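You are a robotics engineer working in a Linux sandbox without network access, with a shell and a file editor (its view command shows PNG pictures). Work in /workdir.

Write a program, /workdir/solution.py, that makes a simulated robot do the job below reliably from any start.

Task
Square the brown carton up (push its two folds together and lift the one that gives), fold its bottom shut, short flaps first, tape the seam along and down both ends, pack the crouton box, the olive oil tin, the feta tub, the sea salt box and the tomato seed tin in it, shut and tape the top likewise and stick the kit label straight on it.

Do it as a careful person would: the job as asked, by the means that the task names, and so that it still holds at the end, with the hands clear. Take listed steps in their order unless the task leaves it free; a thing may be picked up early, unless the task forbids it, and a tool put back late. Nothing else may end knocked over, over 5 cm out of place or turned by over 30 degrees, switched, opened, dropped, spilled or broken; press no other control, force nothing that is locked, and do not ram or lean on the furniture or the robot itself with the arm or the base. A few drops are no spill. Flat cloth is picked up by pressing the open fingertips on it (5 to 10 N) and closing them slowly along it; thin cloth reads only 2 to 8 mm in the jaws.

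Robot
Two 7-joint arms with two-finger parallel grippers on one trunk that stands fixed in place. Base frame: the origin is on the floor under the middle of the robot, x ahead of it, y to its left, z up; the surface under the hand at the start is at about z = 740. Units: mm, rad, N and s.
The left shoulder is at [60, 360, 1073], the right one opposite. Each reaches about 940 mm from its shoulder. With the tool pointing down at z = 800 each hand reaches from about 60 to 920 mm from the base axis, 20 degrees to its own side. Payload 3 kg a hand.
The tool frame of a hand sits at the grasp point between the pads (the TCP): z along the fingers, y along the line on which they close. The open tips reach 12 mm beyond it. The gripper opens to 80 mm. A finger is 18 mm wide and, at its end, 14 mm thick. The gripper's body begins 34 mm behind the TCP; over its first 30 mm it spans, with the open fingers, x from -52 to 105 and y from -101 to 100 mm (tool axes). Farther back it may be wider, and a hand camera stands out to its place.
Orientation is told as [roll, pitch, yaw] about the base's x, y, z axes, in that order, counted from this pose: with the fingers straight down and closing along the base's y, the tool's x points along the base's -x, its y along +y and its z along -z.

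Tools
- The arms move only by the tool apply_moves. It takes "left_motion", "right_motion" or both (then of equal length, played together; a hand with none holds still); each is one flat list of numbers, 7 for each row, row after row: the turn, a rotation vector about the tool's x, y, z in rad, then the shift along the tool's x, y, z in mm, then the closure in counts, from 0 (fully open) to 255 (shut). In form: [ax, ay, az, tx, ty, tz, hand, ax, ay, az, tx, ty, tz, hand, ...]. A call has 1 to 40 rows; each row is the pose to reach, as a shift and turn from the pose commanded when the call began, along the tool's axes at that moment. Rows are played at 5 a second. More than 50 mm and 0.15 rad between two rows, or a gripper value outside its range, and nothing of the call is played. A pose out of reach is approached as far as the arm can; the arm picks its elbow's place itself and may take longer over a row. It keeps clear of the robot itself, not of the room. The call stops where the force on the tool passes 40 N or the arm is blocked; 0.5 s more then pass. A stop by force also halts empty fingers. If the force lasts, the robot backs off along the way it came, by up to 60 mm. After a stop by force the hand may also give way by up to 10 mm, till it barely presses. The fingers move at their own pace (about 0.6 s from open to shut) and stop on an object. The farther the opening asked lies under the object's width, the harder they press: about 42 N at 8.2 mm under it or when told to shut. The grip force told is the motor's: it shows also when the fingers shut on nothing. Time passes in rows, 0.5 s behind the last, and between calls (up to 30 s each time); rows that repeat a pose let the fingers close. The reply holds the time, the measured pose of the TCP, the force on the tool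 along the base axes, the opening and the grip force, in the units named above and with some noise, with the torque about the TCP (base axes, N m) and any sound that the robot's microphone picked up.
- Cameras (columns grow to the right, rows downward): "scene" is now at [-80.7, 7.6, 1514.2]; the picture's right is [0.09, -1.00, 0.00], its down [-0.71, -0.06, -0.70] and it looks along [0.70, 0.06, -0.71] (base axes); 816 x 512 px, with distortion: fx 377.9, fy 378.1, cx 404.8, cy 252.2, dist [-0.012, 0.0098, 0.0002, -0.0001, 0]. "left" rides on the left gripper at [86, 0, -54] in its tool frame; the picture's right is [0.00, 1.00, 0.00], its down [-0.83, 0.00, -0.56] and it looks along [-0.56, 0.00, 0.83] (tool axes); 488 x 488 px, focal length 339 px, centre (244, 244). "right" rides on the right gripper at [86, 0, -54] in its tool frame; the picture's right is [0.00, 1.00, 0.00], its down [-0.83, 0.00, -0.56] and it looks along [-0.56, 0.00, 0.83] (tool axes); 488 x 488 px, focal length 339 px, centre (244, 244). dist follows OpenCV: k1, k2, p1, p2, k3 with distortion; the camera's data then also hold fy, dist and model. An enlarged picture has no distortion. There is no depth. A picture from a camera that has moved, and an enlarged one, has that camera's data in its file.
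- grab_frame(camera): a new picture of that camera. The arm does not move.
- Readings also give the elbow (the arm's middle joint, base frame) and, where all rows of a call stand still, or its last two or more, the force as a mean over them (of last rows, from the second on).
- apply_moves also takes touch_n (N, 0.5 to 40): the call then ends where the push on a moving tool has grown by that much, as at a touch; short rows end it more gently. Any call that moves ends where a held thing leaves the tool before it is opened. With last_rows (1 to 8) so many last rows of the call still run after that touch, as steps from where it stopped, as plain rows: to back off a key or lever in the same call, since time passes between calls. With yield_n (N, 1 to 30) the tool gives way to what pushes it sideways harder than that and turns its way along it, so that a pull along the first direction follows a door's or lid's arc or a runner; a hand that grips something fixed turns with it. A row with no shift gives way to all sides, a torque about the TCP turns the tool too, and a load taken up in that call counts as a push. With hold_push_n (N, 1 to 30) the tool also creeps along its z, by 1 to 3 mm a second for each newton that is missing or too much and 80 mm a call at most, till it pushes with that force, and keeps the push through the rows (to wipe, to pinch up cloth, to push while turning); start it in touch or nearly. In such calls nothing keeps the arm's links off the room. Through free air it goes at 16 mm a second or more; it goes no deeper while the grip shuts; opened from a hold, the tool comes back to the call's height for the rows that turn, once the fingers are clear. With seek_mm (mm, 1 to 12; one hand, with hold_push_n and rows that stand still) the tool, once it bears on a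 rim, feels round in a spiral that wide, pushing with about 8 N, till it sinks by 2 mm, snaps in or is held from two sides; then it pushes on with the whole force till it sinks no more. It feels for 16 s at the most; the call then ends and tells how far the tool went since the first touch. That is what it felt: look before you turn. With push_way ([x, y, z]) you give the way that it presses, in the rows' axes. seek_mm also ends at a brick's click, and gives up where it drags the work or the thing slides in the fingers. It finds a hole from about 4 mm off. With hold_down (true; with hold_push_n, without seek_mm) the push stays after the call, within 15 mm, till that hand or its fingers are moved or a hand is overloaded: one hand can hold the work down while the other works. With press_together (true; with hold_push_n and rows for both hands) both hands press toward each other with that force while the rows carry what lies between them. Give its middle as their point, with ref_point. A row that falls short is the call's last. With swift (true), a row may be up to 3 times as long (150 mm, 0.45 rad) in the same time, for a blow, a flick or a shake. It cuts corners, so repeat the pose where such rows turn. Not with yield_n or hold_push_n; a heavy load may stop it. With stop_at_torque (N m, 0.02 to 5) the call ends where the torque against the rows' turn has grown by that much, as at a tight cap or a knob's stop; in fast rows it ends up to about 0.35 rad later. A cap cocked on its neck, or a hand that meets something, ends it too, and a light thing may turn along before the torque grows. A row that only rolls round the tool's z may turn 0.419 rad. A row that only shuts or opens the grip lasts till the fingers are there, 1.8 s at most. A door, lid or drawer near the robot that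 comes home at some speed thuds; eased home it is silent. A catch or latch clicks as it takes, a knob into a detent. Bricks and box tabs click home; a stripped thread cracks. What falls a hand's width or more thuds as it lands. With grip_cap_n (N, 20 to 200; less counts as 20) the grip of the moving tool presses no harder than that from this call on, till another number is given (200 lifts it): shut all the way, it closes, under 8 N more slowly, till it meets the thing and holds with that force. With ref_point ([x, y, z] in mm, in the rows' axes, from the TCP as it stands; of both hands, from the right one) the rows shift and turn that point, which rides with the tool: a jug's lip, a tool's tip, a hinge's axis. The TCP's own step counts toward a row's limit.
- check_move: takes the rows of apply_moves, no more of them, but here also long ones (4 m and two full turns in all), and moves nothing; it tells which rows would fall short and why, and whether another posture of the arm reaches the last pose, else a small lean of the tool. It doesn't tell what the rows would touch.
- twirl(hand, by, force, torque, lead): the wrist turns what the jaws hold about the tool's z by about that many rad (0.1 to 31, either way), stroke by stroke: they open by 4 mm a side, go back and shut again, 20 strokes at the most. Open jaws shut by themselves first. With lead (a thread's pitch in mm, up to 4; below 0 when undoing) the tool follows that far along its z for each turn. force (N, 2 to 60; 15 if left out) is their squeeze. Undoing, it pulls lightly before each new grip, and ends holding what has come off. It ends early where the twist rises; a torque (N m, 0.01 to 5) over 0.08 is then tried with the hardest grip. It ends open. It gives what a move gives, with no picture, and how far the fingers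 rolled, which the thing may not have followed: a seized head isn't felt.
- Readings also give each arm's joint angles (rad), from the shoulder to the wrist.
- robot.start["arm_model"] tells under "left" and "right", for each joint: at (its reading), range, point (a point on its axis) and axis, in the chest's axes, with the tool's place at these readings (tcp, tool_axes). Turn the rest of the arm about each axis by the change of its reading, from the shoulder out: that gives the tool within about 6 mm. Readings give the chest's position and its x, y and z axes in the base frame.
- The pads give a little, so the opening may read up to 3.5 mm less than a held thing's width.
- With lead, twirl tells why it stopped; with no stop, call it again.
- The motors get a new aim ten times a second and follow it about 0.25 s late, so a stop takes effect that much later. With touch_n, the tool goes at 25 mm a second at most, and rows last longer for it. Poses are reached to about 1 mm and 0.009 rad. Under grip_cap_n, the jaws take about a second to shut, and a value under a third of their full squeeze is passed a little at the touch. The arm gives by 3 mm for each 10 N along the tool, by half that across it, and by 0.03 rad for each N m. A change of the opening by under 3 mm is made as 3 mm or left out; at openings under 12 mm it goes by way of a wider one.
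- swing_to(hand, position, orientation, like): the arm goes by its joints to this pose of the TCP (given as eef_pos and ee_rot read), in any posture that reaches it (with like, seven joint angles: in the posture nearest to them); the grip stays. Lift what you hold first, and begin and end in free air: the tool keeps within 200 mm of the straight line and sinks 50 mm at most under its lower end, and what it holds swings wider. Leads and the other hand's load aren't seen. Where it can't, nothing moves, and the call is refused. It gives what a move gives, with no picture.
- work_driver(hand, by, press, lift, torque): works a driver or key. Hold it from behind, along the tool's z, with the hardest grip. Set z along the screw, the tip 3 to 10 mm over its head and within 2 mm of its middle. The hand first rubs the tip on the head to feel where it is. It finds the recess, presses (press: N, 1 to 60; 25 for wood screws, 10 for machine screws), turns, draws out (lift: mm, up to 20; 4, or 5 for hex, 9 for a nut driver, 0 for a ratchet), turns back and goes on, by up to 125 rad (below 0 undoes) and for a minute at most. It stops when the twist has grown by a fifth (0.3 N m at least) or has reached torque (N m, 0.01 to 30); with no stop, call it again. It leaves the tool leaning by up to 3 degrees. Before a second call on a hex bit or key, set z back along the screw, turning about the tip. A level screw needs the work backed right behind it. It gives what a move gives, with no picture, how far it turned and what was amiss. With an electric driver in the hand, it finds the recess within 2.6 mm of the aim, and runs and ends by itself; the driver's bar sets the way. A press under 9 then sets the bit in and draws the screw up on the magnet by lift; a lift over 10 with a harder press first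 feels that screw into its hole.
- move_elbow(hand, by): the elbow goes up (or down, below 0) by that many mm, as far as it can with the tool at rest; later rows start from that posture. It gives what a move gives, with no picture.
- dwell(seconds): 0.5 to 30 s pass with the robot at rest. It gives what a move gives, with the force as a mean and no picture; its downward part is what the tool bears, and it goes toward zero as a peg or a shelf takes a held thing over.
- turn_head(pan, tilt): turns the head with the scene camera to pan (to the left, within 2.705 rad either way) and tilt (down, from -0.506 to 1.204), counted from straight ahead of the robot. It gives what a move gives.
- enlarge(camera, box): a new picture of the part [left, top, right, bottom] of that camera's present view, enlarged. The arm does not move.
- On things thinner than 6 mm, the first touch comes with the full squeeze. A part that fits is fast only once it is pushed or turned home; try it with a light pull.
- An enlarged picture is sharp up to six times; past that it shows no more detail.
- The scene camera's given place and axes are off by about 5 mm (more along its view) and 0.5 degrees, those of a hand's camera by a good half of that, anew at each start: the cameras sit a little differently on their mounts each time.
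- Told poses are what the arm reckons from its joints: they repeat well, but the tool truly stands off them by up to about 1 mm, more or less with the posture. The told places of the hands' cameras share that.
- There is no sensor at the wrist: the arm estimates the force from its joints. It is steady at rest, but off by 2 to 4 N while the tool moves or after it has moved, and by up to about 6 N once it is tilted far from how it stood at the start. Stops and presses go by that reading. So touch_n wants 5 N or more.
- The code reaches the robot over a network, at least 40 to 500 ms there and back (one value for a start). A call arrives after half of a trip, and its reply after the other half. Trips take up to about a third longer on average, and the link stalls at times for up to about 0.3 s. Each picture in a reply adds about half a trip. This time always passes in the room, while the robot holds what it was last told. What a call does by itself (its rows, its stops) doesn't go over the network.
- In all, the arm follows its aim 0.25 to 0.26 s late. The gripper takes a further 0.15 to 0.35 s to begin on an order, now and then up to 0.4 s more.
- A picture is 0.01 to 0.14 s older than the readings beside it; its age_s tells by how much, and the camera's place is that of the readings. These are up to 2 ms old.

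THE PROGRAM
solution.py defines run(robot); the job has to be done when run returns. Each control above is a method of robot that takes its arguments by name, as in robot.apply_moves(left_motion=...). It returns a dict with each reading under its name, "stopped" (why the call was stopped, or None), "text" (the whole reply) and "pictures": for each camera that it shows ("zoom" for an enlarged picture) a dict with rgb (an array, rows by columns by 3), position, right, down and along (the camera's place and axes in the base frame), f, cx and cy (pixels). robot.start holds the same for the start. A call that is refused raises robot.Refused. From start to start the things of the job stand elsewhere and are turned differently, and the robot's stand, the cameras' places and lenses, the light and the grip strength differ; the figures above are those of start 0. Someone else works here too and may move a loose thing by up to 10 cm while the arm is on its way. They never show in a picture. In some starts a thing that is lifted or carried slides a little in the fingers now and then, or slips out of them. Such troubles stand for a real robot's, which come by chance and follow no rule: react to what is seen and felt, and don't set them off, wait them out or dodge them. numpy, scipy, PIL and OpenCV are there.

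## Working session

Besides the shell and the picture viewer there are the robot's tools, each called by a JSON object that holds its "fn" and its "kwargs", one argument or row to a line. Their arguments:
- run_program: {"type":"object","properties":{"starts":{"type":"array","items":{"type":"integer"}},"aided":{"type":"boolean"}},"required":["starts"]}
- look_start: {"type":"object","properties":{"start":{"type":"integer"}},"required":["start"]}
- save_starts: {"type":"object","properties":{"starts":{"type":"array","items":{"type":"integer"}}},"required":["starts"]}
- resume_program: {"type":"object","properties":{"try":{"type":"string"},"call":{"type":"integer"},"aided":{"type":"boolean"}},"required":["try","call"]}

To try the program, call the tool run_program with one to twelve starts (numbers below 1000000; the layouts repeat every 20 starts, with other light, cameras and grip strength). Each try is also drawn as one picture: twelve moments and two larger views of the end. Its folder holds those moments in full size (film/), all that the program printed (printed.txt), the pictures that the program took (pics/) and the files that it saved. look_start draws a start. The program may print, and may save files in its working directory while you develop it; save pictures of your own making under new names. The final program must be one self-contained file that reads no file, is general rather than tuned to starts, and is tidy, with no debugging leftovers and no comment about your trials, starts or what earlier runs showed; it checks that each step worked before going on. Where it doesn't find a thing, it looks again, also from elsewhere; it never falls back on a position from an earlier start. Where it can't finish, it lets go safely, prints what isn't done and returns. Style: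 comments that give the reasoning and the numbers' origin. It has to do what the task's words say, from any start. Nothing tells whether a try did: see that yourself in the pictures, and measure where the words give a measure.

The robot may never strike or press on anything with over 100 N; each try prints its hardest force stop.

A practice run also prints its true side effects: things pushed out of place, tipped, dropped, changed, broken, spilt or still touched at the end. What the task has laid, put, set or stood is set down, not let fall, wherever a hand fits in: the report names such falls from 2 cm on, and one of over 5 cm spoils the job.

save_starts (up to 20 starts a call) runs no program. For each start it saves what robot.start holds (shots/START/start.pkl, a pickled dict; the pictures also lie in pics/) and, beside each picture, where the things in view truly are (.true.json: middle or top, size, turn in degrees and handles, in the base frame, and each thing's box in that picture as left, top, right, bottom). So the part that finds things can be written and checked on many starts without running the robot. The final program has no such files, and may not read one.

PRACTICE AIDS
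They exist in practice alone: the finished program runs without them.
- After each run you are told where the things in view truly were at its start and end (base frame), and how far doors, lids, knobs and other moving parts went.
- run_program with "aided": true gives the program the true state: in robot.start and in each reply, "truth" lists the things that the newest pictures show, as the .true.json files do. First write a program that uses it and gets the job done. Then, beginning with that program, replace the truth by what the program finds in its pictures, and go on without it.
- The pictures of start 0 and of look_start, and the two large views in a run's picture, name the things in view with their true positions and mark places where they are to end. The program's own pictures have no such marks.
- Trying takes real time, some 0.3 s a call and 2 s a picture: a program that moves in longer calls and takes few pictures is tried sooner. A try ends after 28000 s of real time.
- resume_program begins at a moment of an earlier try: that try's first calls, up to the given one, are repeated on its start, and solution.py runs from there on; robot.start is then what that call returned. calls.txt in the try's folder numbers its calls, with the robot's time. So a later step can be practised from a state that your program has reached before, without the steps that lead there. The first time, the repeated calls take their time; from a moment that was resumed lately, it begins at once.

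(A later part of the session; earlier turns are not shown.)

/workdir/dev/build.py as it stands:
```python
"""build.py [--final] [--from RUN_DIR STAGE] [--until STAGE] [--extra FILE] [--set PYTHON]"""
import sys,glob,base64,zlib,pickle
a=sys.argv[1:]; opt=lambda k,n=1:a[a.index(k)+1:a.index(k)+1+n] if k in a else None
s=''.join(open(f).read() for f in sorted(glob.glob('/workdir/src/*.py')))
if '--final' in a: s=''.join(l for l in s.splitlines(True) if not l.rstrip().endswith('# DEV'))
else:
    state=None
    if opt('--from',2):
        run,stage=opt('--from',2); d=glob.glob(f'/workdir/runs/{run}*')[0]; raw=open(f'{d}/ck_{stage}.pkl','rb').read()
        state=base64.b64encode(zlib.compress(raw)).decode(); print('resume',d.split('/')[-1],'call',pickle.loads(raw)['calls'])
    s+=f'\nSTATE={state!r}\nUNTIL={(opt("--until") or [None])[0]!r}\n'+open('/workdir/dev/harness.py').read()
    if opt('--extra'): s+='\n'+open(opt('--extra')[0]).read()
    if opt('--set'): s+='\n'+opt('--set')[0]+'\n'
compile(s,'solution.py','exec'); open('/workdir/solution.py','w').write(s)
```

View /workdir/runs/070_start1/f0165_fail.png

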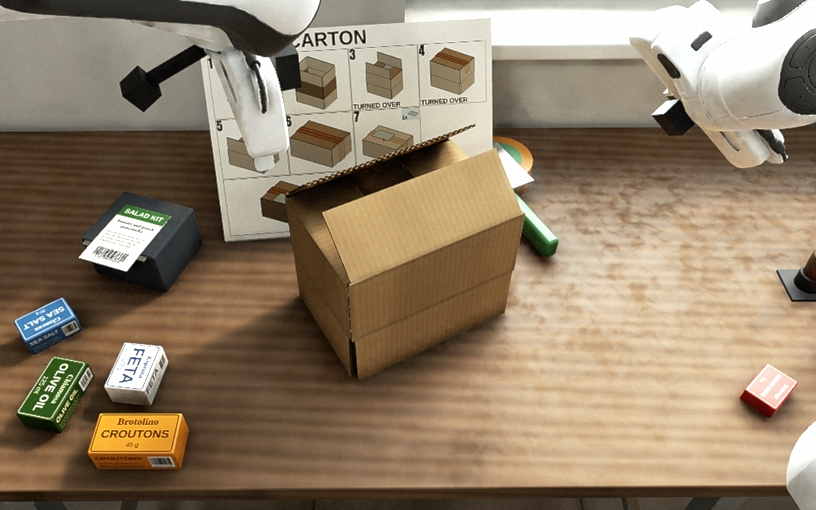

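```bash
cd /workdir && ./py dev/build.py && sed -n 1,200p src/45_plan.py
```

```text
# ---------------------------------------------------------------------------------------------
# Choosing where to work

ROOM_NEEDED = 14  # between a hand and a thing: twice what the pictures and the arm may be off
WRIST_SKIN = np.array([(48 * cos(a), 48 * sin(a), z) for a in range(0, 360, 20) for z in range(-240, -110, 20)])


def underside(steps, boxes=()):
    """The lowest points, one for each 8 mm square, of the hands at the steps and of the blocks."""
    p = np.concatenate([np.r_[hand_points(s), s[0] + WRIST_SKIN @ s[1].T] for s in steps] + [skin(b) for b in boxes])
    p = p[p[:, 2].argsort()]
    return p[np.unique((p[:, :2] / 8).round(), axis=0, return_index=True)[1]]


def spread_out(points, places):
    """Points given about the origin, at each of the places (x, y, yaw)."""
    return points @ np.swapaxes(rz(places[:, 2]), 1, 2) + np.c_[places[:, :2], 0 * places[:, 2]][:, None]


def grid_of(xs, ys, yaws):
    return np.array(list(itertools.product(xs, ys, yaws)), float)


def margin(paths):
    """The least margin of the arms along paths, given as pairs of a hand and its steps."""
    least = 1
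    for hand, path in paths:
        found = chains(filled([path], 80, 0.3)[0], hand, ())[1]
        least = min(least, found.max() if len(found) else -1)
        if least < 0:
            break
    return least


def shutting_paths(c):
    yield 'left', [c.push(1, 0, 30), c.push(1, 90)]
    yield 'right', [placed(GUN_GRIP, *c.gun(*way)) for way in TAPE_WAY]
    yield from ((h, c.folding(SIDE[h])) for h in HANDS)


def grasp(box, turned=0, along=0, depth=17, spare=14):
    """Jaws from above across one of the goods, their tips this far below its top."""
    return box.at((along, 0, box.half[2] + 12 - depth)), box.axes @ rz(turned) @ DOWN, min(80, 2 * box.half[1] + spare)


class Choice:
    """A place with its cost, the goods that are in the way there, and the room that is needed."""

    def __init__(self, place, cost, hinder, zone):
        self.place, self.cost, self.hinder, self.zone = place, cost, hinder, zone


class Room:
    """What stands on the table, as lists of blocks by name, and the choice of places between it."""

    def __init__(self, things, front):
        self.things, self.front = things, front

    def without(self, *names):
        return Room({name: boxes for name, boxes in self.things.items() if name not in names}, self.front)

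    def blocks(self):
        return [box for boxes in self.things.values() for box in boxes]

    def gap(self, points):
        return min(box.distance(points).min() for box in self.blocks())

    def crowding(self, points, places, need=ROOM_NEEDED):
        """For each thing, by how much it is too near to the points at each of the places."""
        short = {}
        for name, boxes in self.things.items():
            gap = np.full(len(places), float(need))
            for box in boxes:
                low = points[points[:, 2] < box.corners()[:, 2].max() + need]
                if len(low):
                    close = np.flatnonzero(norm(places[:, :2] - box.centre[:2])
                                           < norm(low[:, :2]).max() + norm(box.half) + need)
                    for i in np.array_split(close, len(close) // 100 + 1):
                        gap[i] = np.minimum(gap[i], box.distance(spread_out(low, places[i])).min(1, initial=need))
            short[name] = need - gap
        return short

    def sweeping(self, size, start, places):
        """Like crowding, for a block that is slid to the places. It may stay as near as it lies now."""
        rim = skin(standing((0, 0), 0, size))
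        rim = rim[(oblong(rim[:, :2], 0, size[:2]) > -1) & (rim[:, 2] > TABLE + size[2] - 1)]
        rim[:, 2] = TABLE + 10
        now = self.crowding(rim, start[None], 8)
        along = [self.crowding(rim, start + (places - start) * part, 8) for part in (0.2, 0.4, 0.7, 1)]
        return {name: 6 * np.maximum(0, np.max([a[name] for a in along], 0) - now[name] - 1) for name in now}

    def overhang(self, places, size):
        """The cost of standing with a footprint of this size within 15 mm of the table's edge."""
        depth = size[0] / 2 * np.abs(cos(places[:, 2])) + size[1] / 2 * np.abs(sin(places[:, 2]))
        return 20 * np.maximum(0, self.front + 15 + depth - places[:, 0])

    def choose(self, places, cost, zone, paths, *more):
        """The cheapest place. Too little room costs, and so does a margin in the joints under 0.2 rad.

        To set one of the goods aside costs as much as 100. more: further results of crowding.
        """
        short = self.crowding(zone, places)
        for name, s in itertools.chain(*(m.items() for m in more)):
            short[name] = np.maximum(short[name], s)
        for name, s in short.items():
            cost = cost + (np.where(s > 3, 100, 10 * s) if name in GOODS else 15 * s + 3 * s * s)
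        best, least = None, np.inf
        for i in np.argsort(cost)[:150]:
            if cost[i] >= least:
                break
            m = margin(paths(places[i]))
            if m > 0.03 and cost[i] + 600 * max(0, 0.2 - m) < least:
                best, least = i, cost[i] + 600 * max(0, 0.2 - m)
        if best is None:
            raise Unfinished('there is no room on the table to work in')
        return Choice(places[best], least, {name for name in short if name in GOODS and short[name][best] > 3},
                      spread_out(zone, places[best:best + 1])[0])

    def for_squaring(self, flat):
        """Where to square the carton, which can be slid there."""
        places = np.r_[[flat], flat * (1, 1, 0) + grid_of(range(-200, 61, 20), range(-120, 221, 20),
                                                          np.unique([-8, 0, 8, round(flat[2])]))]
        way = norm((places - flat) * (1, 1, 2))
        steps = [s for angle in (2, 20, 55, 75, 100, 126) for s in folds((0, 0, 0), angle)] + folds((0, 0, 0), 2, gap=9)
        choice = self.choose(places, 0.3 * way + 30 * (way > 0) + self.overhang(places, (130, 413)), underside(steps),
                             lambda p: pair([folds(p, angle) for angle in (2, 55, 90, 126)]).items(),
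                             self.sweeping((275, 413, 13), flat, places))
        choice.zone = np.concatenate([choice.zone] + [skin(flat_block(p)) for p in np.linspace(flat, choice.place, 4)])
        return choice

    def for_carton(self, height, bottom_up, places=None):
        """Where the carton is to stand before or after it is turned over with a grip at this height."""
        if places is None:
            places = grid_of(range(470, 691, 20), range(-240, 141, 20), range(0, 31, 5))
        c = Carton((0, 0), 0, bottom_up)
        roll, level = (0, height) if bottom_up else (180, 2 * TABLE + 190 - height)
        zone = underside([s for gap in (0, 20) for s in wall_grip(Z * level, 0, roll, gap)],
                         [standing((0, 0), 0, (200, 262, 10)), standing((0, 0), 0, (310, 250, 10), TABLE + 180)])
        # By the time that the top is shut the goods are inside, and for the tape the gun is in the hand.
        folding = self.without(*GOODS).crowding(underside(c.folding(1) + c.folding(-1) + [c.push(1, 0, 30)]), places)
        guns = [c.gun(*way) for way in TAPE_WAY]
        taping = self.without('tape gun', *GOODS).crowding(
            underside([placed(GUN_GRIP, *g) for g in guns], [b for g in guns for b in gun_boxes(*g)]), places)

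        def paths(p):
            there = Carton(p[:2], p[2], bottom_up)
            yield from shutting_paths(there)
            yield from pair(turn_over(there, there, height)).items()

        # The arms have most freedom with the carton about here.
        cost = norm((places - (575, -60, 18)) * (0.25, 0.1, 1.5)) + self.overhang(places, (2 * FLANK, 2 * END))
        return self.choose(places, cost, zone, paths, folding, taping)

    def for_turning(self, start=None):
        """The height of the grip, and the places before and after the carton is turned over."""
        options = []
        for height in (850, 865, 880):
            after = self.for_carton(height, False)
            options.append((height, self.without(*after.hinder).for_carton(height, True, start), after))
        return min(options, key=lambda o: o[1].cost + o[2].cost)

    def for_tube(self, goal):
        """Where to stand the tube on end, before it is squared and carried to its goal."""
        places = goal * (1, 1, 0) + grid_of(range(-80, 81, 20), range(-100, 101, 20), range(20, 51, 10))
        zone = underside([s for steps in tube_release((0, 0), 0) for s in steps],
                         [standing((0, 0), -44, (200, 300, 10)), standing((0, 0), -64, (130, 385, 10))])
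        cost = norm((places - np.r_[goal[:2], 45]) * (0.2, 0.2, 1)) + self.overhang(places - (0, 0, 44), (200, 300))
        return self.choose(places, cost, zone, lambda p: pair(tube_turn(p[:2], p[2]) + tube_release(p[:2], p[2])).items())

    def for_good(self, box, avoid, sliding=False):
        """A place (x, y, yaw) near one of the goods where it can be grasped, clear of the points to avoid."""
        start = np.r_[box.centre[:2], box.yaw()]
        if sliding:
            places = start + grid_of(range(-120, 121, 15), range(-120, 121, 15), [0])
        else:
            places = start + grid_of(range(-300, 301, 25), range(-300, 301, 25), range(-60, 91, 30))
        own = standing((0, 0), 0, 2 * box.half)
        short = [self.crowding(underside([grasp(own, turned)], [own]), places) for turned in (0, 180)]
        cost = 50 * np.minimum(*[sum(s.values()) for s in short]) + norm((places - start) * (1, 1, 0.3))
        if sliding:
            cost += 20 * sum(self.sweeping(2 * box.half, start, places).values())
        rim = spread_out(own.corners()[::2] * (1, 1, 0) + TABLE * Z, places)
        rim = np.concatenate([rim, (rim + rim[:, [1, 3, 0, 2]]) / 2], 1)
        nearest = cKDTree(avoid[avoid[:, 2] < TABLE + 60][:, :2]).query(rim[..., :2])[0].min(1)
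        cost += 30 * np.maximum(0, 35 - nearest) + self.overhang(places, 2 * box.half + 30)
        # A hand reaches well up to 700 mm from its shoulder.
        cost += 10 * np.maximum(0, np.hypot(places[:, 0] - SHOULDER[0], np.abs(places[:, 1]) + SHOULDER[1]) - 700)
        return places[cost.argmin()]
```

{"fn": "run_program", "kwargs": {
  "starts": [2,3,4,5,6,7],
  "aided": true
}}

```text
start 2: the program ran to its end; ended at 355 s after 205 calls; force stops 0; side effects: kit carton back bottom is still touched; kit carton front bottom is still touched; kit gun is still touched; picture: runs/075_start2/film.png
truly, at the start (base frame, mm): crouton box middle [381.0, 219.0, 760.0], turned -172.0 degrees; brown carton inside top [424.0, 55.0, 828.0], turned -90.0 degrees; olive oil tin middle [372.0, 395.0, 756.0], turned -105.0 degrees; feta tub middle [470.0, 442.0, 758.0], turned 61.0 degrees; sea salt box middle [500.0, 321.0, 756.0], turned -105.0 degrees; tomato seed tin middle [444.0, -480.0, 751.0], turned -121.0 degrees; kit label middle [604.0, 300.0, 815.0], turned -90.0 degrees; brown carton back wall middle [469.0, -115.0, 752.0], turned to 178.0 degrees (shut 90.0, open 0.0); brown carton back top flap middle [563.0, -115.0, 752.0], turned to 0.0 degrees (shut 90.0, open 0.0); brown carton back bottom flap middle [375.0, -115.0, 752.0], turned to 0.0 degrees (shut 90.0, open 0.0); brown carton left wall middle [469.0, 90.0, 749.0], turned to 2.0 degrees (shut 90.0, open 0.0); brown carton front top flap middle [563.0, 55.0, 742.0], turned to 0.0 degrees (shut 90.0, open 0.0); brown carton left top flap middle [559.0, 90.0, 749.0], turned to 0.0 degrees (shut 90.0, open 0.0); brown carton front bottom flap middle [375.0, 55.0, 742.0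], turned to 0.0 degrees (shut 90.0, open 0.0); brown carton left bottom flap middle [379.0, 90.0, 749.0], turned to 0.0 degrees (shut 90.0, open 0.0); label feeder middle [630.0, 300.0, 777.0], turned -90.0 degrees
truly, at the end (base frame, mm): brown carton middle [489.0, -89.0, 876.0], turned -68.0 degrees; crouton box middle [381.0, 219.0, 760.0], turned -172.0 degrees; brown carton inside top [569.0, -57.0, 921.0], turned -68.0 degrees; olive oil tin middle [372.0, 395.0, 756.0], turned -105.0 degrees; feta tub middle [470.0, 442.0, 758.0], turned 61.0 degrees; sea salt box middle [500.0, 321.0, 756.0], turned -105.0 degrees; tomato seed tin middle [444.0, -480.0, 751.0], turned -121.0 degrees; kit label middle [604.0, 300.0, 815.0], turned -90.0 degrees; brown carton left bottom flap middle [540.0, 16.0, 923.0], turned to 90.0 degrees (shut 90.0, open 0.0); green tape gun middle [642.0, -230.0, 1023.0], turned 29.0 degrees; brown carton left wall middle [524.0, 56.0, 876.0], turned to 90.0 degrees (shut 90.0, open 0.0); brown carton back bottom flap middle [610.0, -40.0, 927.0], turned to 90.3 degrees (shut 90.0, open 0.0); brown carton front bottom flap middle [529.0, -73.0, 927.0], turned to 90.3 degrees (shut 90.0, open 0.0); brown carton back wall middle [650.0, -24.0, 876.0], turned to 90.0 degrees (shut 90.0, open 0.0); brown carton right bottom flap middle [599.0, -130.0, 923.0], turned to 90.0 degrees (shut 90.0, open 0.0); brown carton left top flap middle [524.0, 56.0, 787.0], turned to 0.0 degrees (shut 90.0, open 0.0)
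truly, parts that move: brown carton back wall turns from 90 (shut) to 0 (open) degrees: 178 at the start, 45 to 178 on the way, 90 at the end; brown carton back top flap turns from 90 (shut) to 0 (open) degrees: 0 at the start, 0 to 2.6 on the way, 2.6 at the end; brown carton back bottom flap turns from 90 (shut) to 0 (open) degrees: 0 at the start, -0.3 to 90.3 on the way, 90.3 at the end; brown carton left wall turns from 90 (shut) to 0 (open) degrees: 2 at the start, 2 to 135 on the way, 90 at the end; brown carton front top flap turns from 90 (shut) to 0 (open) degrees: 0 at the start, -1 to 0.5 on the way, -0.6 at the end; brown carton left top flap turns from 90 (shut) to 0 (open) degrees: 0 at the start, 0 to 0 on the way, 0 at the end; brown carton front bottom flap turns from 90 (shut) to 0 (open) degrees: 0 at the start, -0.3 to 90.3 on the way, 90.3 at the end; brown carton left bottom flap turns from 90 (shut) to 0 (open) degrees: 0 at the start, 0 to 98.4 on the way, 90 at the end
FAILED in tape_bottom call 204 Unfinished('the roller does not meet the carton') ['tape_bottom:2057', 'tape:2046', 'lay_tape:2001']
calls 205 refused 0 t 355.0 wall 591

start 3: the program ran to its end; ended at 411 s after 238 calls; force stops 0; side effects: kit gun is still touched; picture: runs/075_start3/film.png
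truly, at the start (base frame, mm): brown carton middle [474.0, 64.0, 742.0], turned -72.0 degrees; crouton box middle [367.0, 305.0, 760.0], turned 94.0 degrees; brown carton inside top [432.0, 50.0, 828.0], turned -72.0 degrees; olive oil tin middle [340.0, 504.0, 756.0], turned 75.0 degrees; feta tub middle [682.0, 144.0, 758.0], turned -105.0 degrees; sea salt box middle [514.0, 451.0, 756.0], turned 94.0 degrees; tomato seed tin middle [341.0, -470.0, 751.0], turned -102.0 degrees; kit label middle [624.0, 312.0, 815.0], turned -86.0 degrees; brown carton back wall middle [528.0, -97.0, 752.0], turned to 178.0 degrees (shut 90.0, open 0.0); brown carton back bottom flap middle [439.0, -126.0, 752.0], turned to 0.0 degrees (shut 90.0, open 0.0); brown carton back top flap middle [617.0, -67.0, 752.0], turned to 0.0 degrees (shut 90.0, open 0.0); brown carton front bottom flap middle [385.0, 35.0, 742.0], turned to 0.0 degrees (shut 90.0, open 0.0); brown carton left wall middle [463.0, 98.0, 749.0], turned to 2.0 degrees (shut 90.0, open 0.0); brown carton left bottom flap middle [378.0, 69.0, 749.0], turned to 0.0 degrees (shut 90.0, open 0.0); label feeder middle [650.0, 314.0, 777.0], turned -86.0 degrees; brown carton front top flap middle [563.0, 94.0, 742.0], turned to 0.0 degrees (shut 90.0, open 0.0)
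truly, at the end (base frame, mm): crouton box middle [367.0, 305.0, 760.0], turned 94.0 degrees; brown carton inside top [564.0, 2.0, 921.0], turned -65.0 degrees; olive oil tin middle [340.0, 504.0, 756.0], turned 75.0 degrees; tomato seed tin middle [341.0, -470.0, 751.0], turned -102.0 degrees; green tape gun middle [314.0, 258.0, 1133.0], turned -36.0 degrees; folded green t-shirt middle [466.0, 685.0, 771.0], turned -89.0 degrees; brown carton left bottom flap middle [531.0, 74.0, 925.0], turned to 87.5 degrees (shut 90.0, open 0.0); folded green t-shirt middle [469.0, 690.0, 750.0], turned -91.0 degrees; brown carton left wall middle [513.0, 113.0, 876.0], turned to 90.0 degrees (shut 90.0, open 0.0); brown carton front bottom flap middle [516.0, -20.0, 953.0], turned to 52.4 degrees (shut 90.0, open 0.0)
truly, parts that move: brown carton back wall turns from 90 (shut) to 0 (open) degrees: 178 at the start, 45 to 178 on the way, 90 at the end; brown carton back bottom flap turns from 90 (shut) to 0 (open) degrees: 0 at the start, -0.4 to 90.3 on the way, 52.2 at the end; brown carton back top flap turns from 90 (shut) to 0 (open) degrees: 0 at the start, 0 to 2.3 on the way, 1.3 at the end; brown carton front bottom flap turns from 90 (shut) to 0 (open) degrees: 0 at the start, 0 to 90.3 on the way, 52.4 at the end; brown carton left wall turns from 90 (shut) to 0 (open) degrees: 2 at the start, 2 to 135 on the way, 90 at the end; brown carton left bottom flap turns from 90 (shut) to 0 (open) degrees: 0 at the start, -0.4 to 98.4 on the way, 87.5 at the end; brown carton front top flap turns from 90 (shut) to 0 (open) degrees: 0 at the start, -1 to 0.8 on the way, -0.3 at the end; brown carton right bottom flap turns from 90 (shut) to 0 (open) degrees: -0 at the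 start, -0.3 to 101.2 on the way, 87.5 at the end
FAILED in tape_bottom call 233 Stopped('out of reach axes: [[1.0, 0.0, 0.0], [0.0, 1.0, 0.0], [0.0, 0.0, 1.0]]\nhead pan, tilt: [0.002, 0.85]') ['tape_bottom:2057', 'tape:2047', 'put_gun_back:1959', 'go:1541', 'travel:488', 'move:409']
calls 234 refused 4 t 410.7 wall 735

start 4: the program ran to its end; ended at 403 s after 245 calls; force stops 0; side effects: kit gun is still touched; picture: runs/075_start4/film.png
truly, at the start (base frame, mm): crouton box middle [308.0, 208.0, 760.0], turned 171.0 degrees; brown carton inside top [374.0, 5.0, 828.0], turned -90.0 degrees; olive oil tin middle [323.0, 390.0, 756.0], turned 52.0 degrees; feta tub middle [449.0, 220.0, 758.0], turned -157.0 degrees; sea salt box middle [461.0, 337.0, 756.0], turned -136.0 degrees; tomato seed tin middle [303.0, -574.0, 751.0], turned -4.0 degrees; kit label middle [554.0, 250.0, 815.0], turned -90.0 degrees; leaflet middle [793.0, -110.0, 873.0], turned -90.0 degrees; brown carton back top flap middle [513.0, -165.0, 752.0], turned to 0.0 degrees (shut 90.0, open 0.0); label feeder middle [580.0, 250.0, 777.0], turned -90.0 degrees; brown carton back wall middle [419.0, -165.0, 752.0], turned to 178.0 degrees (shut 90.0, open 0.0); brown carton front top flap middle [513.0, 5.0, 742.0], turned to 0.0 degrees (shut 90.0, open 0.0); brown carton left top flap middle [509.0, 40.0, 749.0], turned to 0.0 degrees (shut 90.0, open 0.0); brown carton left wall middle [419.0, 40.0, 749.0], turned to 2.0 degrees (shut 90.0, open 0.0); green tape gun middle [448.0, -406.0, 769.0], turned 2.0 degrees; brown carton back bottom flap middle [325.0, -165.0, 752.0], turned to 0.0 degrees (shut 90.0, open 0.0)
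truly, at the end (base frame, mm): crouton box middle [308.0, 208.0, 760.0], turned 171.0 degrees; brown carton inside top [550.0, -59.0, 921.0], turned -74.0 degrees; tomato seed tin middle [303.0, -574.0, 751.0], turned -4.0 degrees; green tape gun middle [304.0, 247.0, 1169.0], turned -44.0 degrees; folded green t-shirt middle [416.0, 585.0, 771.0], turned -89.0 degrees; folded green t-shirt middle [419.0, 589.0, 750.0], turned -91.0 degrees; brown carton left bottom flap middle [529.0, 20.0, 923.0], turned to 90.0 degrees (shut 90.0, open 0.0); brown carton left wall middle [516.0, 61.0, 876.0], turned to 91.7 degrees (shut 90.0, open 0.0)
truly, parts that move: brown carton back top flap turns from 90 (shut) to 0 (open) degrees: 0 at the start, 0 to 2.6 on the way, 1.2 at the end; brown carton back wall turns from 90 (shut) to 0 (open) degrees: 178 at the start, 45 to 178 on the way, 88.3 at the end; brown carton front top flap turns from 90 (shut) to 0 (open) degrees: 0 at the start, -1.9 to 0.6 on the way, -0.7 at the end; brown carton left top flap turns from 90 (shut) to 0 (open) degrees: 0 at the start, 0 to 0 on the way, 0 at the end; brown carton left wall turns from 90 (shut) to 0 (open) degrees: 2 at the start, 2 to 135 on the way, 91.7 at the end; brown carton back bottom flap turns from 90 (shut) to 0 (open) degrees: 0 at the start, -0.1 to 90.3 on the way, 90.3 at the end; brown carton right wall turns from 90 (shut) to 0 (open) degrees: 2 at the start, 2 to 135 on the way, 91.7 at the end; brown carton right top flap turns from 90 (shut) to 0 (open) degrees: -0 at the start, -0 to -0 on the way, -0 at the end
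FAILED in tape_bottom call 241 Stopped('out of reach axes: [[1.0, 0.0, 0.0], [0.0, 1.0, 0.0], [0.0, 0.0, 1.0]]\nhead pan, tilt: [0.0, 0.85]') ['tape_bottom:2057', 'tape:2047', 'put_gun_back:1959', 'go:1541', 'travel:488', 'move:409']
calls 242 refused 3 t 402.7 wall 682

start 5: the program ran to its end; ended at 1091 s after 501 calls; force stops 0; side effects: none; picture: runs/075_start5/film.png
truly, at the start (base frame, mm): brown carton middle [441.0, 158.0, 742.0], turned -83.0 degrees; crouton box middle [444.0, 377.0, 760.0], turned -10.0 degrees; brown carton inside top [396.0, 153.0, 828.0], turned -83.0 degrees; olive oil tin middle [410.0, 487.0, 756.0], turned -56.0 degrees; feta tub middle [586.0, 334.0, 758.0], turned 7.0 degrees; sea salt box middle [511.0, 492.0, 756.0], turned 11.0 degrees; tomato seed tin middle [452.0, -438.0, 751.0], turned -84.0 degrees; kit label middle [633.0, 450.0, 815.0], turned -90.0 degrees; brown carton back wall middle [460.0, -11.0, 752.0], turned to 178.0 degrees (shut 90.0, open 0.0); brown carton back top flap middle [553.0, 0.0, 752.0], turned to 0.0 degrees (shut 90.0, open 0.0); label feeder middle [659.0, 451.0, 777.0], turned -90.0 degrees; brown carton back bottom flap middle [367.0, -22.0, 752.0], turned to 0.0 degrees (shut 90.0, open 0.0); brown carton front top flap middle [534.0, 169.0, 742.0], turned to 0.0 degrees (shut 90.0, open 0.0); brown carton left wall middle [437.0, 193.0, 749.0], turned to 2.0 degrees (shut 90.0, open 0.0); brown carton left top flap middle [526.0, 203.0, 749.0], turned to 0.0 degrees (shut 90.0, open 0.0); brown carton front bottom flap middle [348.0, 147.0, 742.0], turned to 0.0 degrees (shut 90.0, open 0.0)
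truly, at the end (base frame, mm): brown carton middle [637.0, 101.0, 792.0], turned -78.0 degrees; olive oil tin middle [597.0, -2.0, 763.0], turned -168.0 degrees; sea salt box middle [576.0, 89.0, 795.0], turned 13.0 degrees; tomato seed tin middle [576.0, 88.0, 822.0], turned -167.0 degrees; kit label middle [633.0, 450.0, 815.0], turned -90.0 degrees; green tape gun middle [628.0, -268.0, 769.0], turned 6.0 degrees; brown carton left top flap middle [536.0, 159.0, 841.0], turned to 87.3 degrees (shut 90.0, open 0.0); brown carton left wall middle [526.0, 202.0, 792.0], turned to 89.9 degrees (shut 90.0, open 0.0); brown carton front top flap middle [606.0, 94.0, 872.0], turned to 47.3 degrees (shut 90.0, open 0.0); brown carton back top flap middle [500.0, 71.0, 870.0], turned to 50.9 degrees (shut 90.0, open 0.0); brown carton right wall middle [577.0, -37.0, 792.0], turned to 89.9 degrees (shut 90.0, open 0.0); planter pot middle [519.0, -545.0, 769.0], turned -90.0 degrees; brown carton back wall middle [467.0, 64.0, 792.0], turned to 90.1 degrees (shut 90.0, open 0.0); brown carton right top flap middle [568.0, 5.0, 841.0], turned to 87.4 degrees (shut 90.0, open 0.0); brown carton right bottom flap middle [568.0, 6.0, 745.0], turned to 89.7 degrees (shut 90.0, open 0.0); brown carton back bottom flap middle [509.0, 73.0, 742.0], turned to 90.0 degrees (shut 90.0, open 0.0)
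truly, parts that move: brown carton back wall turns from 90 (shut) to 0 (open) degrees: 178 at the start, 45 to 178 on the way, 90.1 at the end; brown carton back top flap turns from 90 (shut) to 0 (open) degrees: 0 at the start, 0 to 90.3 on the way, 50.9 at the end; brown carton back bottom flap turns from 90 (shut) to 0 (open) degrees: 0 at the start, -0.4 to 90.3 on the way, 90 at the end; brown carton front top flap turns from 90 (shut) to 0 (open) degrees: 0 at the start, -1.5 to 90.3 on the way, 47.3 at the end; brown carton left wall turns from 90 (shut) to 0 (open) degrees: 2 at the start, 2 to 135 on the way, 89.9 at the end; brown carton left top flap turns from 90 (shut) to 0 (open) degrees: 0 at the start, 0 to 99.7 on the way, 87.3 at the end; brown carton front bottom flap turns from 90 (shut) to 0 (open) degrees: 0 at the start, 0 to 90.3 on the way, 90 at the end; brown carton left bottom flap turns from 90 (shut) to 0 (open) degrees: 0 at the start, 0 to 98.9 on the way, 89.7 at the end
FAILED in tape_top call 499 Stopped('stopped in row 4 (right hand): the held thing left the tool; the commanded pose is now the measured one') ['tape_top:2066', 'tape:2045', 'take_gun:1948', 'nudge:445', 'move:409']
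calls 500 refused 1 t 1089.7 wall 1485

start 6: the program ran to its end; ended at 456 s after 253 calls; force stops 0; side effects: kit gun is still touched; picture: runs/075_start6/film.png
truly, at the start (base frame, mm): brown carton middle [439.0, 71.0, 742.0], turned -76.0 degrees; crouton box middle [488.0, 268.0, 760.0], turned 18.0 degrees; brown carton inside top [395.0, 61.0, 828.0], turned -76.0 degrees; olive oil tin middle [455.0, 385.0, 756.0], turned 98.0 degrees; feta tub middle [560.0, 428.0, 758.0], turned 161.0 degrees; sea salt box middle [661.0, 156.0, 756.0], turned -101.0 degrees; tomato seed tin middle [422.0, -479.0, 751.0], turned -116.0 degrees; kit label middle [695.0, 320.0, 815.0], turned -115.0 degrees; brown carton back top flap middle [570.0, -72.0, 752.0], turned to 0.0 degrees (shut 90.0, open 0.0); brown carton back wall middle [478.0, -94.0, 752.0], turned to 178.0 degrees (shut 90.0, open 0.0); brown carton back bottom flap middle [387.0, -116.0, 752.0], turned to 0.0 degrees (shut 90.0, open 0.0); brown carton front top flap middle [530.0, 93.0, 742.0], turned to 0.0 degrees (shut 90.0, open 0.0); green tape gun middle [564.0, -299.0, 769.0], turned -20.0 degrees; brown carton left top flap middle [518.0, 126.0, 749.0], turned to 0.0 degrees (shut 90.0, open 0.0); brown carton left wall middle [430.0, 105.0, 749.0], turned to 2.0 degrees (shut 90.0, open 0.0); folded green t-shirt middle [516.0, 635.0, 771.0], turned -89.0 degrees
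truly, at the end (base frame, mm): brown carton middle [529.0, -88.0, 876.0], turned -67.0 degrees; crouton box middle [563.0, 316.0, 760.0], turned -12.0 degrees; brown carton inside top [609.0, -55.0, 921.0], turned -67.0 degrees; olive oil tin middle [455.0, 385.0, 756.0], turned 98.0 degrees; feta tub middle [560.0, 428.0, 758.0], turned 161.0 degrees; tomato seed tin middle [422.0, -479.0, 751.0], turned -116.0 degrees; kit label middle [695.0, 320.0, 815.0], turned -115.0 degrees; green tape gun middle [523.0, 155.0, 1076.0], turned -67.0 degrees; brown carton back bottom flap middle [650.0, -38.0, 927.0], turned to 90.3 degrees (shut 90.0, open 0.0); brown carton right bottom flap middle [640.0, -127.0, 923.0], turned to 90.0 degrees (shut 90.0, open 0.0); brown carton front bottom flap middle [569.0, -72.0, 927.0], turned to 90.2 degrees (shut 90.0, open 0.0); brown carton back wall middle [690.0, -21.0, 876.0], turned to 90.1 degrees (shut 90.0, open 0.0); brown carton left bottom flap middle [579.0, 18.0, 923.0], turned to 90.0 degrees (shut 90.0, open 0.0); brown carton right wall middle [657.0, -167.0, 876.0], turned to 89.9 degrees (shut 90.0, open 0.0); brown carton left wall middle [562.0, 58.0, 876.0], turned to 89.9 degrees (shut 90.0, open 0.0); brown carton right top flap middle [657.0, -167.0, 787.0], turned to -0.0 degrees (shut 90.0, open 0.0)
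truly, parts that move: brown carton back top flap turns from 90 (shut) to 0 (open) degrees: 0 at the start, 0 to 2.7 on the way, 1.5 at the end; brown carton back wall turns from 90 (shut) to 0 (open) degrees: 178 at the start, 45 to 178 on the way, 90.1 at the end; brown carton back bottom flap turns from 90 (shut) to 0 (open) degrees: 0 at the start, -0.5 to 90.3 on the way, 90.3 at the end; brown carton front top flap turns from 90 (shut) to 0 (open) degrees: 0 at the start, -1.8 to 0.5 on the way, -0.3 at the end; brown carton left top flap turns from 90 (shut) to 0 (open) degrees: 0 at the start, 0 to 0 on the way, -0 at the end; brown carton left wall turns from 90 (shut) to 0 (open) degrees: 2 at the start, 2 to 135 on the way, 89.9 at the end; brown carton right bottom flap turns from 90 (shut) to 0 (open) degrees: -0 at the start, -0 to 99.6 on the way, 90 at the end; brown carton right wall turns from 90 (shut) to 0 (open) degrees: 2 at the start, 2 to 135 on the way, 89.9 at the end
FAILED in tape_bottom call 251 Stopped('out of reach axes: [[1.0, 0.0, -0.0002], [0.0, 1.0, 0.0], [0.0002, 0.0, 1.0]]\nhead pan, tilt: [-0.002, 0.852]') ['tape_bottom:2057', 'tape:2046', 'lay_tape:2040', 'nudge:445', 'move:409']
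calls 252 refused 1 t 455.2 wall 753

start 7: the program ran to its end; ended at 449 s after 262 calls; force stops 0; side effects: kit gun is still touched; picture: runs/075_start7/film.png
truly, at the start (base frame, mm): brown carton middle [460.0, 118.0, 742.0], turned -65.0 degrees; crouton box middle [435.0, 322.0, 760.0], turned 87.0 degrees; brown carton inside top [420.0, 99.0, 828.0], turned -65.0 degrees; olive oil tin middle [555.0, 365.0, 756.0], turned 139.0 degrees; feta tub middle [640.0, 493.0, 758.0], turned -170.0 degrees; sea salt box middle [410.0, 568.0, 756.0], turned 32.0 degrees; tomato seed tin middle [560.0, -419.0, 751.0], turned 141.0 degrees; kit label middle [695.0, 339.0, 815.0], turned -71.0 degrees; brown carton back wall middle [532.0, -36.0, 752.0], turned to 178.0 degrees (shut 90.0, open 0.0); brown carton back top flap middle [617.0, 4.0, 752.0], turned to 0.0 degrees (shut 90.0, open 0.0); brown carton back bottom flap middle [448.0, -76.0, 752.0], turned to 0.0 degrees (shut 90.0, open 0.0); green tape gun middle [562.0, -214.0, 769.0], turned -11.0 degrees; brown carton front top flap middle [545.0, 158.0, 742.0], turned to 0.0 degrees (shut 90.0, open 0.0); brown carton left wall middle [445.0, 149.0, 749.0], turned to 2.0 degrees (shut 90.0, open 0.0); brown carton front bottom flap middle [375.0, 78.0, 742.0], turned to 0.0 degrees (shut 90.0, open 0.0); brown carton left top flap middle [526.0, 188.0, 749.0], turned to 0.0 degrees (shut 90.0, open 0.0)
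truly, at the end (base frame, mm): brown carton middle [529.0, -11.0, 876.0], turned -67.0 degrees; brown carton inside top [608.0, 23.0, 921.0], turned -67.0 degrees; olive oil tin middle [555.0, 365.0, 756.0], turned 139.0 degrees; feta tub middle [640.0, 493.0, 758.0], turned -170.0 degrees; sea salt box middle [410.0, 568.0, 756.0], turned 32.0 degrees; tomato seed tin middle [560.0, -419.0, 751.0], turned 141.0 degrees; green tape gun middle [396.0, 244.0, 1073.0], turned -61.0 degrees; brown carton left wall middle [560.0, 135.0, 876.0], turned to 90.0 degrees (shut 90.0, open 0.0); brown carton left bottom flap middle [577.0, 95.0, 923.0], turned to 90.0 degrees (shut 90.0, open 0.0); brown carton front bottom flap middle [568.0, 6.0, 927.0], turned to 90.2 degrees (shut 90.0, open 0.0); brown carton left top flap middle [560.0, 135.0, 787.0], turned to 0.0 degrees (shut 90.0, open 0.0); brown carton back bottom flap middle [649.0, 41.0, 927.0], turned to 90.3 degrees (shut 90.0, open 0.0); folded green t-shirt middle [516.0, 735.0, 771.0], turned -89.0 degrees; folded green t-shirt middle [519.0, 740.0, 750.0], turned -91.0 degrees; brown carton back wall middle [688.0, 58.0, 876.0], turned to 90.0 degrees (shut 90.0, open 0.0); brown carton front top flap middle [529.0, -11.0, 783.0], turned to 0.4 degrees (shut 90.0, open 0.0)
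truly, parts that move: brown carton back wall turns from 90 (shut) to 0 (open) degrees: 178 at the start, 45 to 178 on the way, 90 at the end; brown carton back top flap turns from 90 (shut) to 0 (open) degrees: 0 at the start, 0 to 2.3 on the way, 1.4 at the end; brown carton back bottom flap turns from 90 (shut) to 0 (open) degrees: 0 at the start, 0 to 90.3 on the way, 90.3 at the end; brown carton front top flap turns from 90 (shut) to 0 (open) degrees: 0 at the start, -1.2 to 0.7 on the way, 0.4 at the end; brown carton left wall turns from 90 (shut) to 0 (open) degrees: 2 at the start, 2 to 135 on the way, 90 at the end; brown carton front bottom flap turns from 90 (shut) to 0 (open) degrees: 0 at the start, -0.3 to 90.3 on the way, 90.2 at the end; brown carton left top flap turns from 90 (shut) to 0 (open) degrees: 0 at the start, 0 to 0 on the way, 0 at the end; brown carton left bottom flap turns from 90 (shut) to 0 (open) degrees: 0 at the start, -0.2 to 98.7 on the way, 90 at the end
FAILED in tape_bottom call 258 Stopped('out of reach axes: [[1.0, 0.0, 0.0], [0.0, 1.0, 0.0001], [0.0, -0.0001, 1.0]]\nhead pan, tilt: [0.002, 0.85]') ['tape_bottom:2057', 'tape:2047', 'put_gun_back:1959', 'go:1541', 'travel:488', 'move:409']
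calls 259 refused 3 t 449.1 wall 755
```

```bash
cd /workdir && for s in 2 3 4 5 6 7; do echo == $s; grep -E "^# (fold|plan|tube|held|wall|corner|top|end|down|-|taped|gun|turn)" runs/075_start$s/log.txt | cut -c1-130 | grep -v "fold \(grip\|up\|out\|roll\)" | head -24; done
```

```text
== 2
# plan [387 -70 0] 83  [570 -60 20] 3  [570 -60 20] 3  [510 -60 40] 13  flat 467 -30 0
# plan [392 -69 2] 14  [570 -60 20] 3  [570 -60 20] 3  [510 -60 40] 13  flat 392 -69 2
# tube grip ['0 8 1', '1 -5 1']
# fold unhook d 2 5 0 y-1 t90 36 0 90 99 L -5 -6 6 R 3 8 4
# fold over d 3 -0 0 y-0 t90 53 -0 86 89 L -4 -1 -0 R 1 1 4
# fold near d 5 1 0 y-0 t90 90 -0 90 90 L -4 -1 -0 R -1 5 13
# fold far d 2 -1 0 y1 t90 90 90 90 90 L 2 3 10 R -3 4 14
# gun off -1.2 0.4 -4.1 | handle -1.7 0.0 5.5 True
# held -175.4 80.6 F 0 4 -7 | -3 0 16 
== 3
# plan [501 -15 18] 15  [570 0 20] 7  [570 -40 25] 11  [510 40 40] 15  flat 501 -15 18
# tube grip ['-0 6 1', '-0 -5 2']
# fold unhook d 1 5 0 y-1 t90 35 0 91 101 L -3 -11 7 R 1 5 10
# fold over d 3 1 0 y1 t90 53 -0 86 89 L 0 -5 -0 R 0 0 6
# fold near d 6 1 0 y1 t90 90 -0 90 90 L 0 -5 -0 R -0 2 16
# fold far d 3 -0 0 y3 t90 90 90 90 90 L 3 1 12 R -3 3 16
# gun off -2.1 1.3 -4.0 | handle -2.4 0.8 6.5 True
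# held -174.5 80.5 F 3 -0 -3 | -2 -3 22 
# wall -127.7 -45.0 F 4 -6 -3 | -3 -4 22 
# corner -105.0 9.5 F 3 -1 -1 | -1 -3 21 
# top -105.0 8.1 F 3 -2 4 | -1 -3 21 
# end 112.0 8.1 F 2 -1 4 | 1 -0 -0 
# held 112.0 24.0 F 3 -1 -4 | -1 5 17 
# wall 127.4 -12.0 F 5 7 -2 | -1 1 16 
# down 127.4 -56.0 F 3 6 0 | -1 1 16 
# -28 127.4 -56.0 F 5 11 6 | -2 -2 15 
== 4
# plan [459 -80 -8] 43  [550 -60 15] 8  [530 -120 20] 13  [510 -60 30] 17  flat 419 -80 -0
# tube grip ['-0 8 4', '-1 -7 1']
# fold unhook d 1 5 0 y-1 t90 35 0 93 101 L -6 -6 6 R 1 3 3
# fold over d 2 2 0 y-0 t90 54 -0 86 89 L -3 -2 2 R -1 -1 4
# fold near d 4 1 0 y-0 t90 90 -0 90 90 L -3 -1 2 R -1 3 16
# fold far d 3 2 0 y1 t90 90 90 90 90 L 3 1 12 R -5 1 19
# gun off -2.1 0.1 0.4 | handle -2.5 -0.1 0.0 True
# held -177.3 80.6 F 3 -2 -3 | -3 -2 18 
# wall -129.0 -45.0 F 2 -6 -4 | -2 -2 18 rip
# corner -105.0 9.5 F 3 -1 -3 | -2 -2 18 rip
# top -105.0 6.5 F 4 -1 1 | -2 -2 18 rip
# end 112.0 6.5 F 4 -1 2 | 1 -0 -1 rip, ripheard: rip, rip
# held 112.0 24.0 F 4 -1 -2 | 1 3 17 
# wall 129.1 -12.0 F 3 6 -2 | 2 -0 16 rip
# down 129.1 -56.0 F 2 5 -1 | 2 -2 16 rip
# -40 129.1 -56.0 F 4 5 -2 | 2 -2 16 snap
== 5
# plan [451 73 6] 15  [550 40 10] 17  [550 80 10] 19  [550 40 40] 5  flat 451 73 6
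# tube grip ['-1 8 -1', '-2 -5 1']
# fold unhook d 2 4 0 y-1 t90 34 0 93 102 L -8 -6 9 R 3 7 3
# fold over d 5 1 0 y0 t90 52 -0 86 89 L -4 1 3 R -1 0 3
# fold near d 6 1 0 y0 t90 90 -0 90 90 L -4 1 3 R 0 -1 13
# fold far d 2 -1 0 y3 t90 90 90 90 90 L 4 1 13 R -4 2 12
# gun off 1.4 0.7 -0.1 | handle 0.1 -0.2 -0.4 True
# held -174.4 79.8 F 0 -1 -4 | -5 1 22 
# wall -128.5 -45.0 F -0 -7 -5 | -5 1 21 rip
# corner -105.0 9.5 F 1 -3 1 | -5 1 21 rip, rip
# top -105.0 9.5 F 1 -3 1 | -5 1 21 
# end 112.0 9.5 F 1 -1 2 | -3 0 2 rip, ripheard: rip, rip
# held 112.0 24.0 F 1 -1 -5 | -5 4 17 
# wall 133.2 -12.0 F -1 4 -3 | -4 2 16 rip
# down 133.2 -56.0 F 0 3 -3 | -4 1 16 rip
# -40 133.2 -56.0 F 1 3 -5 | -4 1 16 snap
# taped 1.00 1.00 1.00 0.74 0.51 0.64
# turn 850 [550 43 14] 127  [550 80 10] 19 
# wall grip ['-2 8 1', '1 -7 1']
# fold unhook d 1 2 0 y-0 t90 -0 35 92 101 L -6 -3 9 R 3 6 2
# fold over d 3 2 0 y1 t90 -0 53 88 88 L -4 1 4 R -2 0 3
# fold near d 4 2 0 y1 t90 -0 90 90 90 L -4 1 4 R -3 -1 12
# fold far d 2 6 0 y2 t90 90 90 90 90 L 1 2 13 R -4 -0 11
== 6
# plan [458 8 8] 137 {'crouton box'} [610 -60 20] 9  [570 -40 25] 11  [630 -60 20] 25  flat 458 -12 14
# tube grip ['-0 9 3', '-0 -8 4']
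# fold unhook d 1 5 0 y-0 t90 36 0 89 99 L -0 -9 2 R -3 9 1
# fold over d 4 1 0 y1 t90 52 -0 86 89 L 2 -3 -3 R -3 1 6
# fold near d 5 0 0 y1 t90 90 -0 90 90 L 2 -3 -3 R -5 2 14
# fold far d 3 0 0 y2 t90 90 90 90 90 L 3 2 9 R -7 5 14
# gun off 0.8 0.5 0.4 | handle 0.5 -0.4 -0.4 True
# held -175.5 80.1 F -0 2 -4 | 1 -3 17 
# wall -128.7 -45.0 F -1 -3 -5 | 0 -3 17 rip
# corner -105.0 9.5 F -2 2 4 | 0 -3 16 rip, rip
# top -105.0 9.5 F -2 2 4 | 0 -3 16 
# end 112.0 9.5 F -3 0 5 | 0 -1 -1 rip, ripheard: rip, rip
# held 112.0 24.0 F 0 2 -3 | -2 3 16 
# wall 132.1 -12.0 F -1 9 -3 | -0 0 16 rip
# down 132.1 -56.0 F -3 10 -3 | -1 -0 16 rip
# -40 132.1 -56.0 F -1 10 -2 | -2 -0 16 snap
== 7
# plan [496 81 8] 146 {'crouton box'} [610 20 20] 12  [570 60 25] 16  [590 20 30] 16  flat 496 41 25
# tube grip ['-0 6 2', '0 -5 -0']
# fold unhook d 1 5 0 y-1 t90 36 0 90 98 L -3 -5 6 R -0 10 4
# fold over d 3 1 0 y0 t90 53 0 86 89 L 0 0 1 R -2 3 3
# fold near d 5 -0 0 y0 t90 90 0 90 90 L 0 0 1 R -2 3 13
# fold far d 2 0 0 y1 t90 90 90 90 90 L 4 3 10 R -5 4 12
# gun off -1.4 0.7 -0.0 | handle -1.7 0.3 -0.4 True
# held -174.2 80.3 F -1 3 -4 | -0 2 17 
# wall -128.6 -45.0 F -1 -3 -5 | -1 2 17 rip
# corner -105.0 9.5 F -1 3 -4 | -1 2 17 rip, rip
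# top -105.0 7.0 F -0 2 3 | -1 2 17 
# end 112.0 7.0 F -0 1 4 | 1 -1 -1 rip, ripheard: rip, rip
# held 112.0 24.0 F -2 2 -4 | -2 2 14 
# wall 129.1 -12.0 F -2 9 -2 | -1 0 14 rip
# down 129.1 -56.0 F -1 8 -3 | -1 -0 14 rip
# -40 129.1 -56.0 F -2 9 -4 | -1 -1 14 snap
```

```bash
cd /workdir && for s in 2 3 4 5 6 7; do echo == $s; grep -E "\[(tape|crouton|oil|feta|salt|seed|kit) |STOP|heard: [^r]" runs/075_start$s/log.txt | sed -E 's/ l:.* o[0-9]+ r:/ r:/; s/<(tape|shut)_(top|bottom)//; s/move</</' | cut -c1-230 | tail -n +2 | head -30; done
```

```text
== 2
167 <nudge<take_gun<tape t303.7 r:464 -375 804 F 0 2 -6 o22 [tape INr 29 -17 19 -55 -1 -20 y2 t0]
168 <nudge<take_gun<tape t306.1 r:464 -375 884 F -0 1 -7 o22 [tape INr 28 -18 22 -53 0 -26 y2 t6 d7]
202 <press<lay_tape<tape t352.8 r:628 -220 1058 F 0 1 -5 o22 [tape INr 26 -19 23 -53 2 -25 y37 t96 d3]
== 3
10 <survey t9.2 r:430 -330 1080 F -0 -1 2 o80 [tape at 562 -320 769 y-8 t0]
143 <nudge<take_gun<tape t272.6 r:526 -331 804 F 1 0 -4 o22 [tape INr 28 -17 19 -57 1 -20 y-8 t0]
144 <nudge<take_gun<tape t275.0 r:526 -331 884 F 2 -0 -5 o22 [tape INr 26 -17 22 -54 1 -27 y-7 t6 d8]
192 <lay_tape<tape t350.5 r:466 227 1076 F 4 0 -1 o22 [brown at 493 -31 876 y-65 t90 d4] [tape INr 27 -17 23 -52 1 -25 y-58 t93 d3]
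220 <lay_tape<tape t390.4 r:472 212 1023 F 2 2 -3 o22 [tape INr 28 -16 22 -54 -2 -24 y-57 t94 d3]
== 4
161 <nudge<take_gun<tape t279.6 r:414 -426 804 F 1 0 -4 o22 [tape INr 28 -18 18 -57 0 -21 y2 t0]
232 <lay_tape<tape t388.4 r:484 155 1031 F 2 6 -2 o22 heard: snap
== 5
10 <survey t14.9 r:430 -330 1080 F 0 0 0 o80 [tape at 630 -267 769 y5 t0]
143 <nudge<take_gun<tape t338.0 r:596 -287 804 F 0 0 -5 o22 [tape INr 31 -17 20 -55 -0 -19 y5 t0]
211 <lay_tape<tape t472.5 r:490 258 1031 F -0 4 -5 o22 heard: snap
229 <jaws<let_go<put_gun_back<tape t511.5 r:597 -287 775 F 0 0 -1 o42 [tape at 631 -267 769 y6 t0]
285 <pick<put_in<pack t630.0 r:582 -106 1004 F 1 1 -0 o80 [crouton INl -0 -1 15 y-10 t0]
296 <jaws<let_go<put_in<pack t656.0 r:582 -105 1004 F -1 0 1 o80 [crouton at 573 107 766 y10 t5]
301 <push_to_end<put_in<pack t671.3 r:582 -105 1004 F 0 0 0 o80 [crouton at 563 172 767 y11 t0 d66]
314 <pick<put_in<pack t696.2 r:582 -105 1003 F 1 0 -2 o80 [oil INl 1 1 11 y-56 t0]
315 <nudge<pick<put_in<pack t698.2 r:582 -106 1004 F 2 2 0 o80 [oil INl 1 1 16 y-57 t1 d5]
325 <jaws<let_go<put_in<pack t720.9 r:582 -105 1004 F 1 -0 1 o80 [oil at 580 62 762 y-169 t6]
330 <push_to_end<put_in<pack t735.8 r:582 -105 1004 F 0 -1 1 o80 [oil at 593 -6 763 y-170 t0 d69]
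349 <drag<draw_out<pick<put_in<pack t770.6 r:582 -106 1004 F 1 1 0 o80 [feta at 544 334 758 y7 t0 d42]
362 <pick<put_in<pack t796.2 r:583 -105 1004 F 1 1 0 o80 [feta INl 1 -0 13 y7 t0]
372 <jaws<let_go<put_in<pack t819.3 r:583 -105 1004 F 0 0 -1 o80 [feta at 577 82 762 y9 t0]
384 <pick<put_in<pack t842.2 r:582 -105 1004 F 1 1 -1 o80 [salt INl -0 -1 11 y11 t0]
394 <jaws<let_go<put_in<pack t866.2 r:582 -106 1004 F 1 1 0 o80 [salt at 577 84 796 y10 t0]
411 <pick<put_in<pack t899.9 r:452 -436 777 F 0 0 -1 o42 [seed INr 2 -0 6 y-84 t0]
422 <put_in<pack t924.4 r:578 83 829 F 0 -1 1 o42 [salt INr 0 1 33 y10 t0]
423 <jaws<let_go<put_in<pack t926.6 r:578 83 829 F 0 -1 1 o54 [salt at 577 84 796 y10 t0] [seed at 576 83 823 y-170 t0]
452 <jaws<fold_flaps<shut t981.6 r:488 -52 886 F 3 -5 -0 o7 [brown at 633 98 792 y-79 t90 d5] [crouton at 557 173 767 y12 t0 d6] [feta at 574 85 762 y10 t0 d4] [salt at 573 86 796 y11 t0 d4] [seed at 573 85 823 y-168 t0 d4]
456 <unhook<fold_flaps<shut t994.1 r:494 -38 856 F 2 -1 1 o4 [crouton at 562 173 767 y11 t0 d5] [feta at 578 84 762 y9 t0 d4] [salt at 577 85 796 y11 t0 d4] [seed at 577 84 823 y-169 t0 d4]
461 <unhook<fold_flaps<shut t1005.5 r:498 -47 861 F -3 10 1 o14 [oil at 597 -7 763 y-169 t0 d4]
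482 <fold_flaps<shut t1057.7 r:520 34 860 F -4 -1 11 o0 [brown at 637 101 792 y-78 t90 d4] [crouton at 558 176 767 y13 t0 d5] [oil at 597 -2 763 y-168 t0 d5] [feta at 577 88 761 y11 t0 d4] [salt at 576 89 795 y13 t0 d4] [seed at 5
499 <nudge<take_gun<tape t1089.7 r:597 -287 804 F 0 -0 -1 o0 STOP stopped in row 4 (right hand): the held thing left the tool; the commanded pose is now the measured one [tape INr 15 -16 46 -70 2 6 y6 t0]
== 6
10 <survey t9.9 r:430 -330 1080 F -1 -0 -0 o80 [tape at 564 -299 769 y-20 t0]
32 <pick<set_aside<make_room<square_up t66.1 r:560 -190 1100 F -1 0 2 o80 [crouton INl -1 -1 15 y18 t0]
38 <jaws<let_go<set_aside<make_room<square_up t76.0 r:560 -190 1100 F -1 -1 0 o80 [crouton at 563 316 760 y-12 t0]
175 <nudge<take_gun<tape t333.0 r:524 -304 804 F -0 -1 -2 o22 [tape INr 31 -17 19 -55 -0 -20 y-20 t0]
249 <lay_tape<tape t451.2 r:518 148 1030 F -4 9 -2 o22 heard: snap
== 7
10 <survey t9.5 r:430 -330 1080 F 1 -0 -2 o80 [tape at 562 -214 769 y-11 t0]
33 <pick<set_aside<make_room<square_up t66.4 r:560 -190 1100 F 1 0 -0 o80 [crouton INl 0 0 15 y86 t0]
40 <jaws<let_go<set_aside<make_room<square_up t78.3 r:560 -190 1100 F -1 -1 -2 o80 [crouton at 433 474 760 y-3 t0]
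180 <nudge<take_gun<tape t327.2 r:526 -225 804 F -0 0 -7 o22 [tape INr 28 -17 18 -57 -0 -20 y-11 t0]
250 <lay_tape<tape t432.6 r:516 224 1031 F -6 8 -4 o22 heard: snap
```

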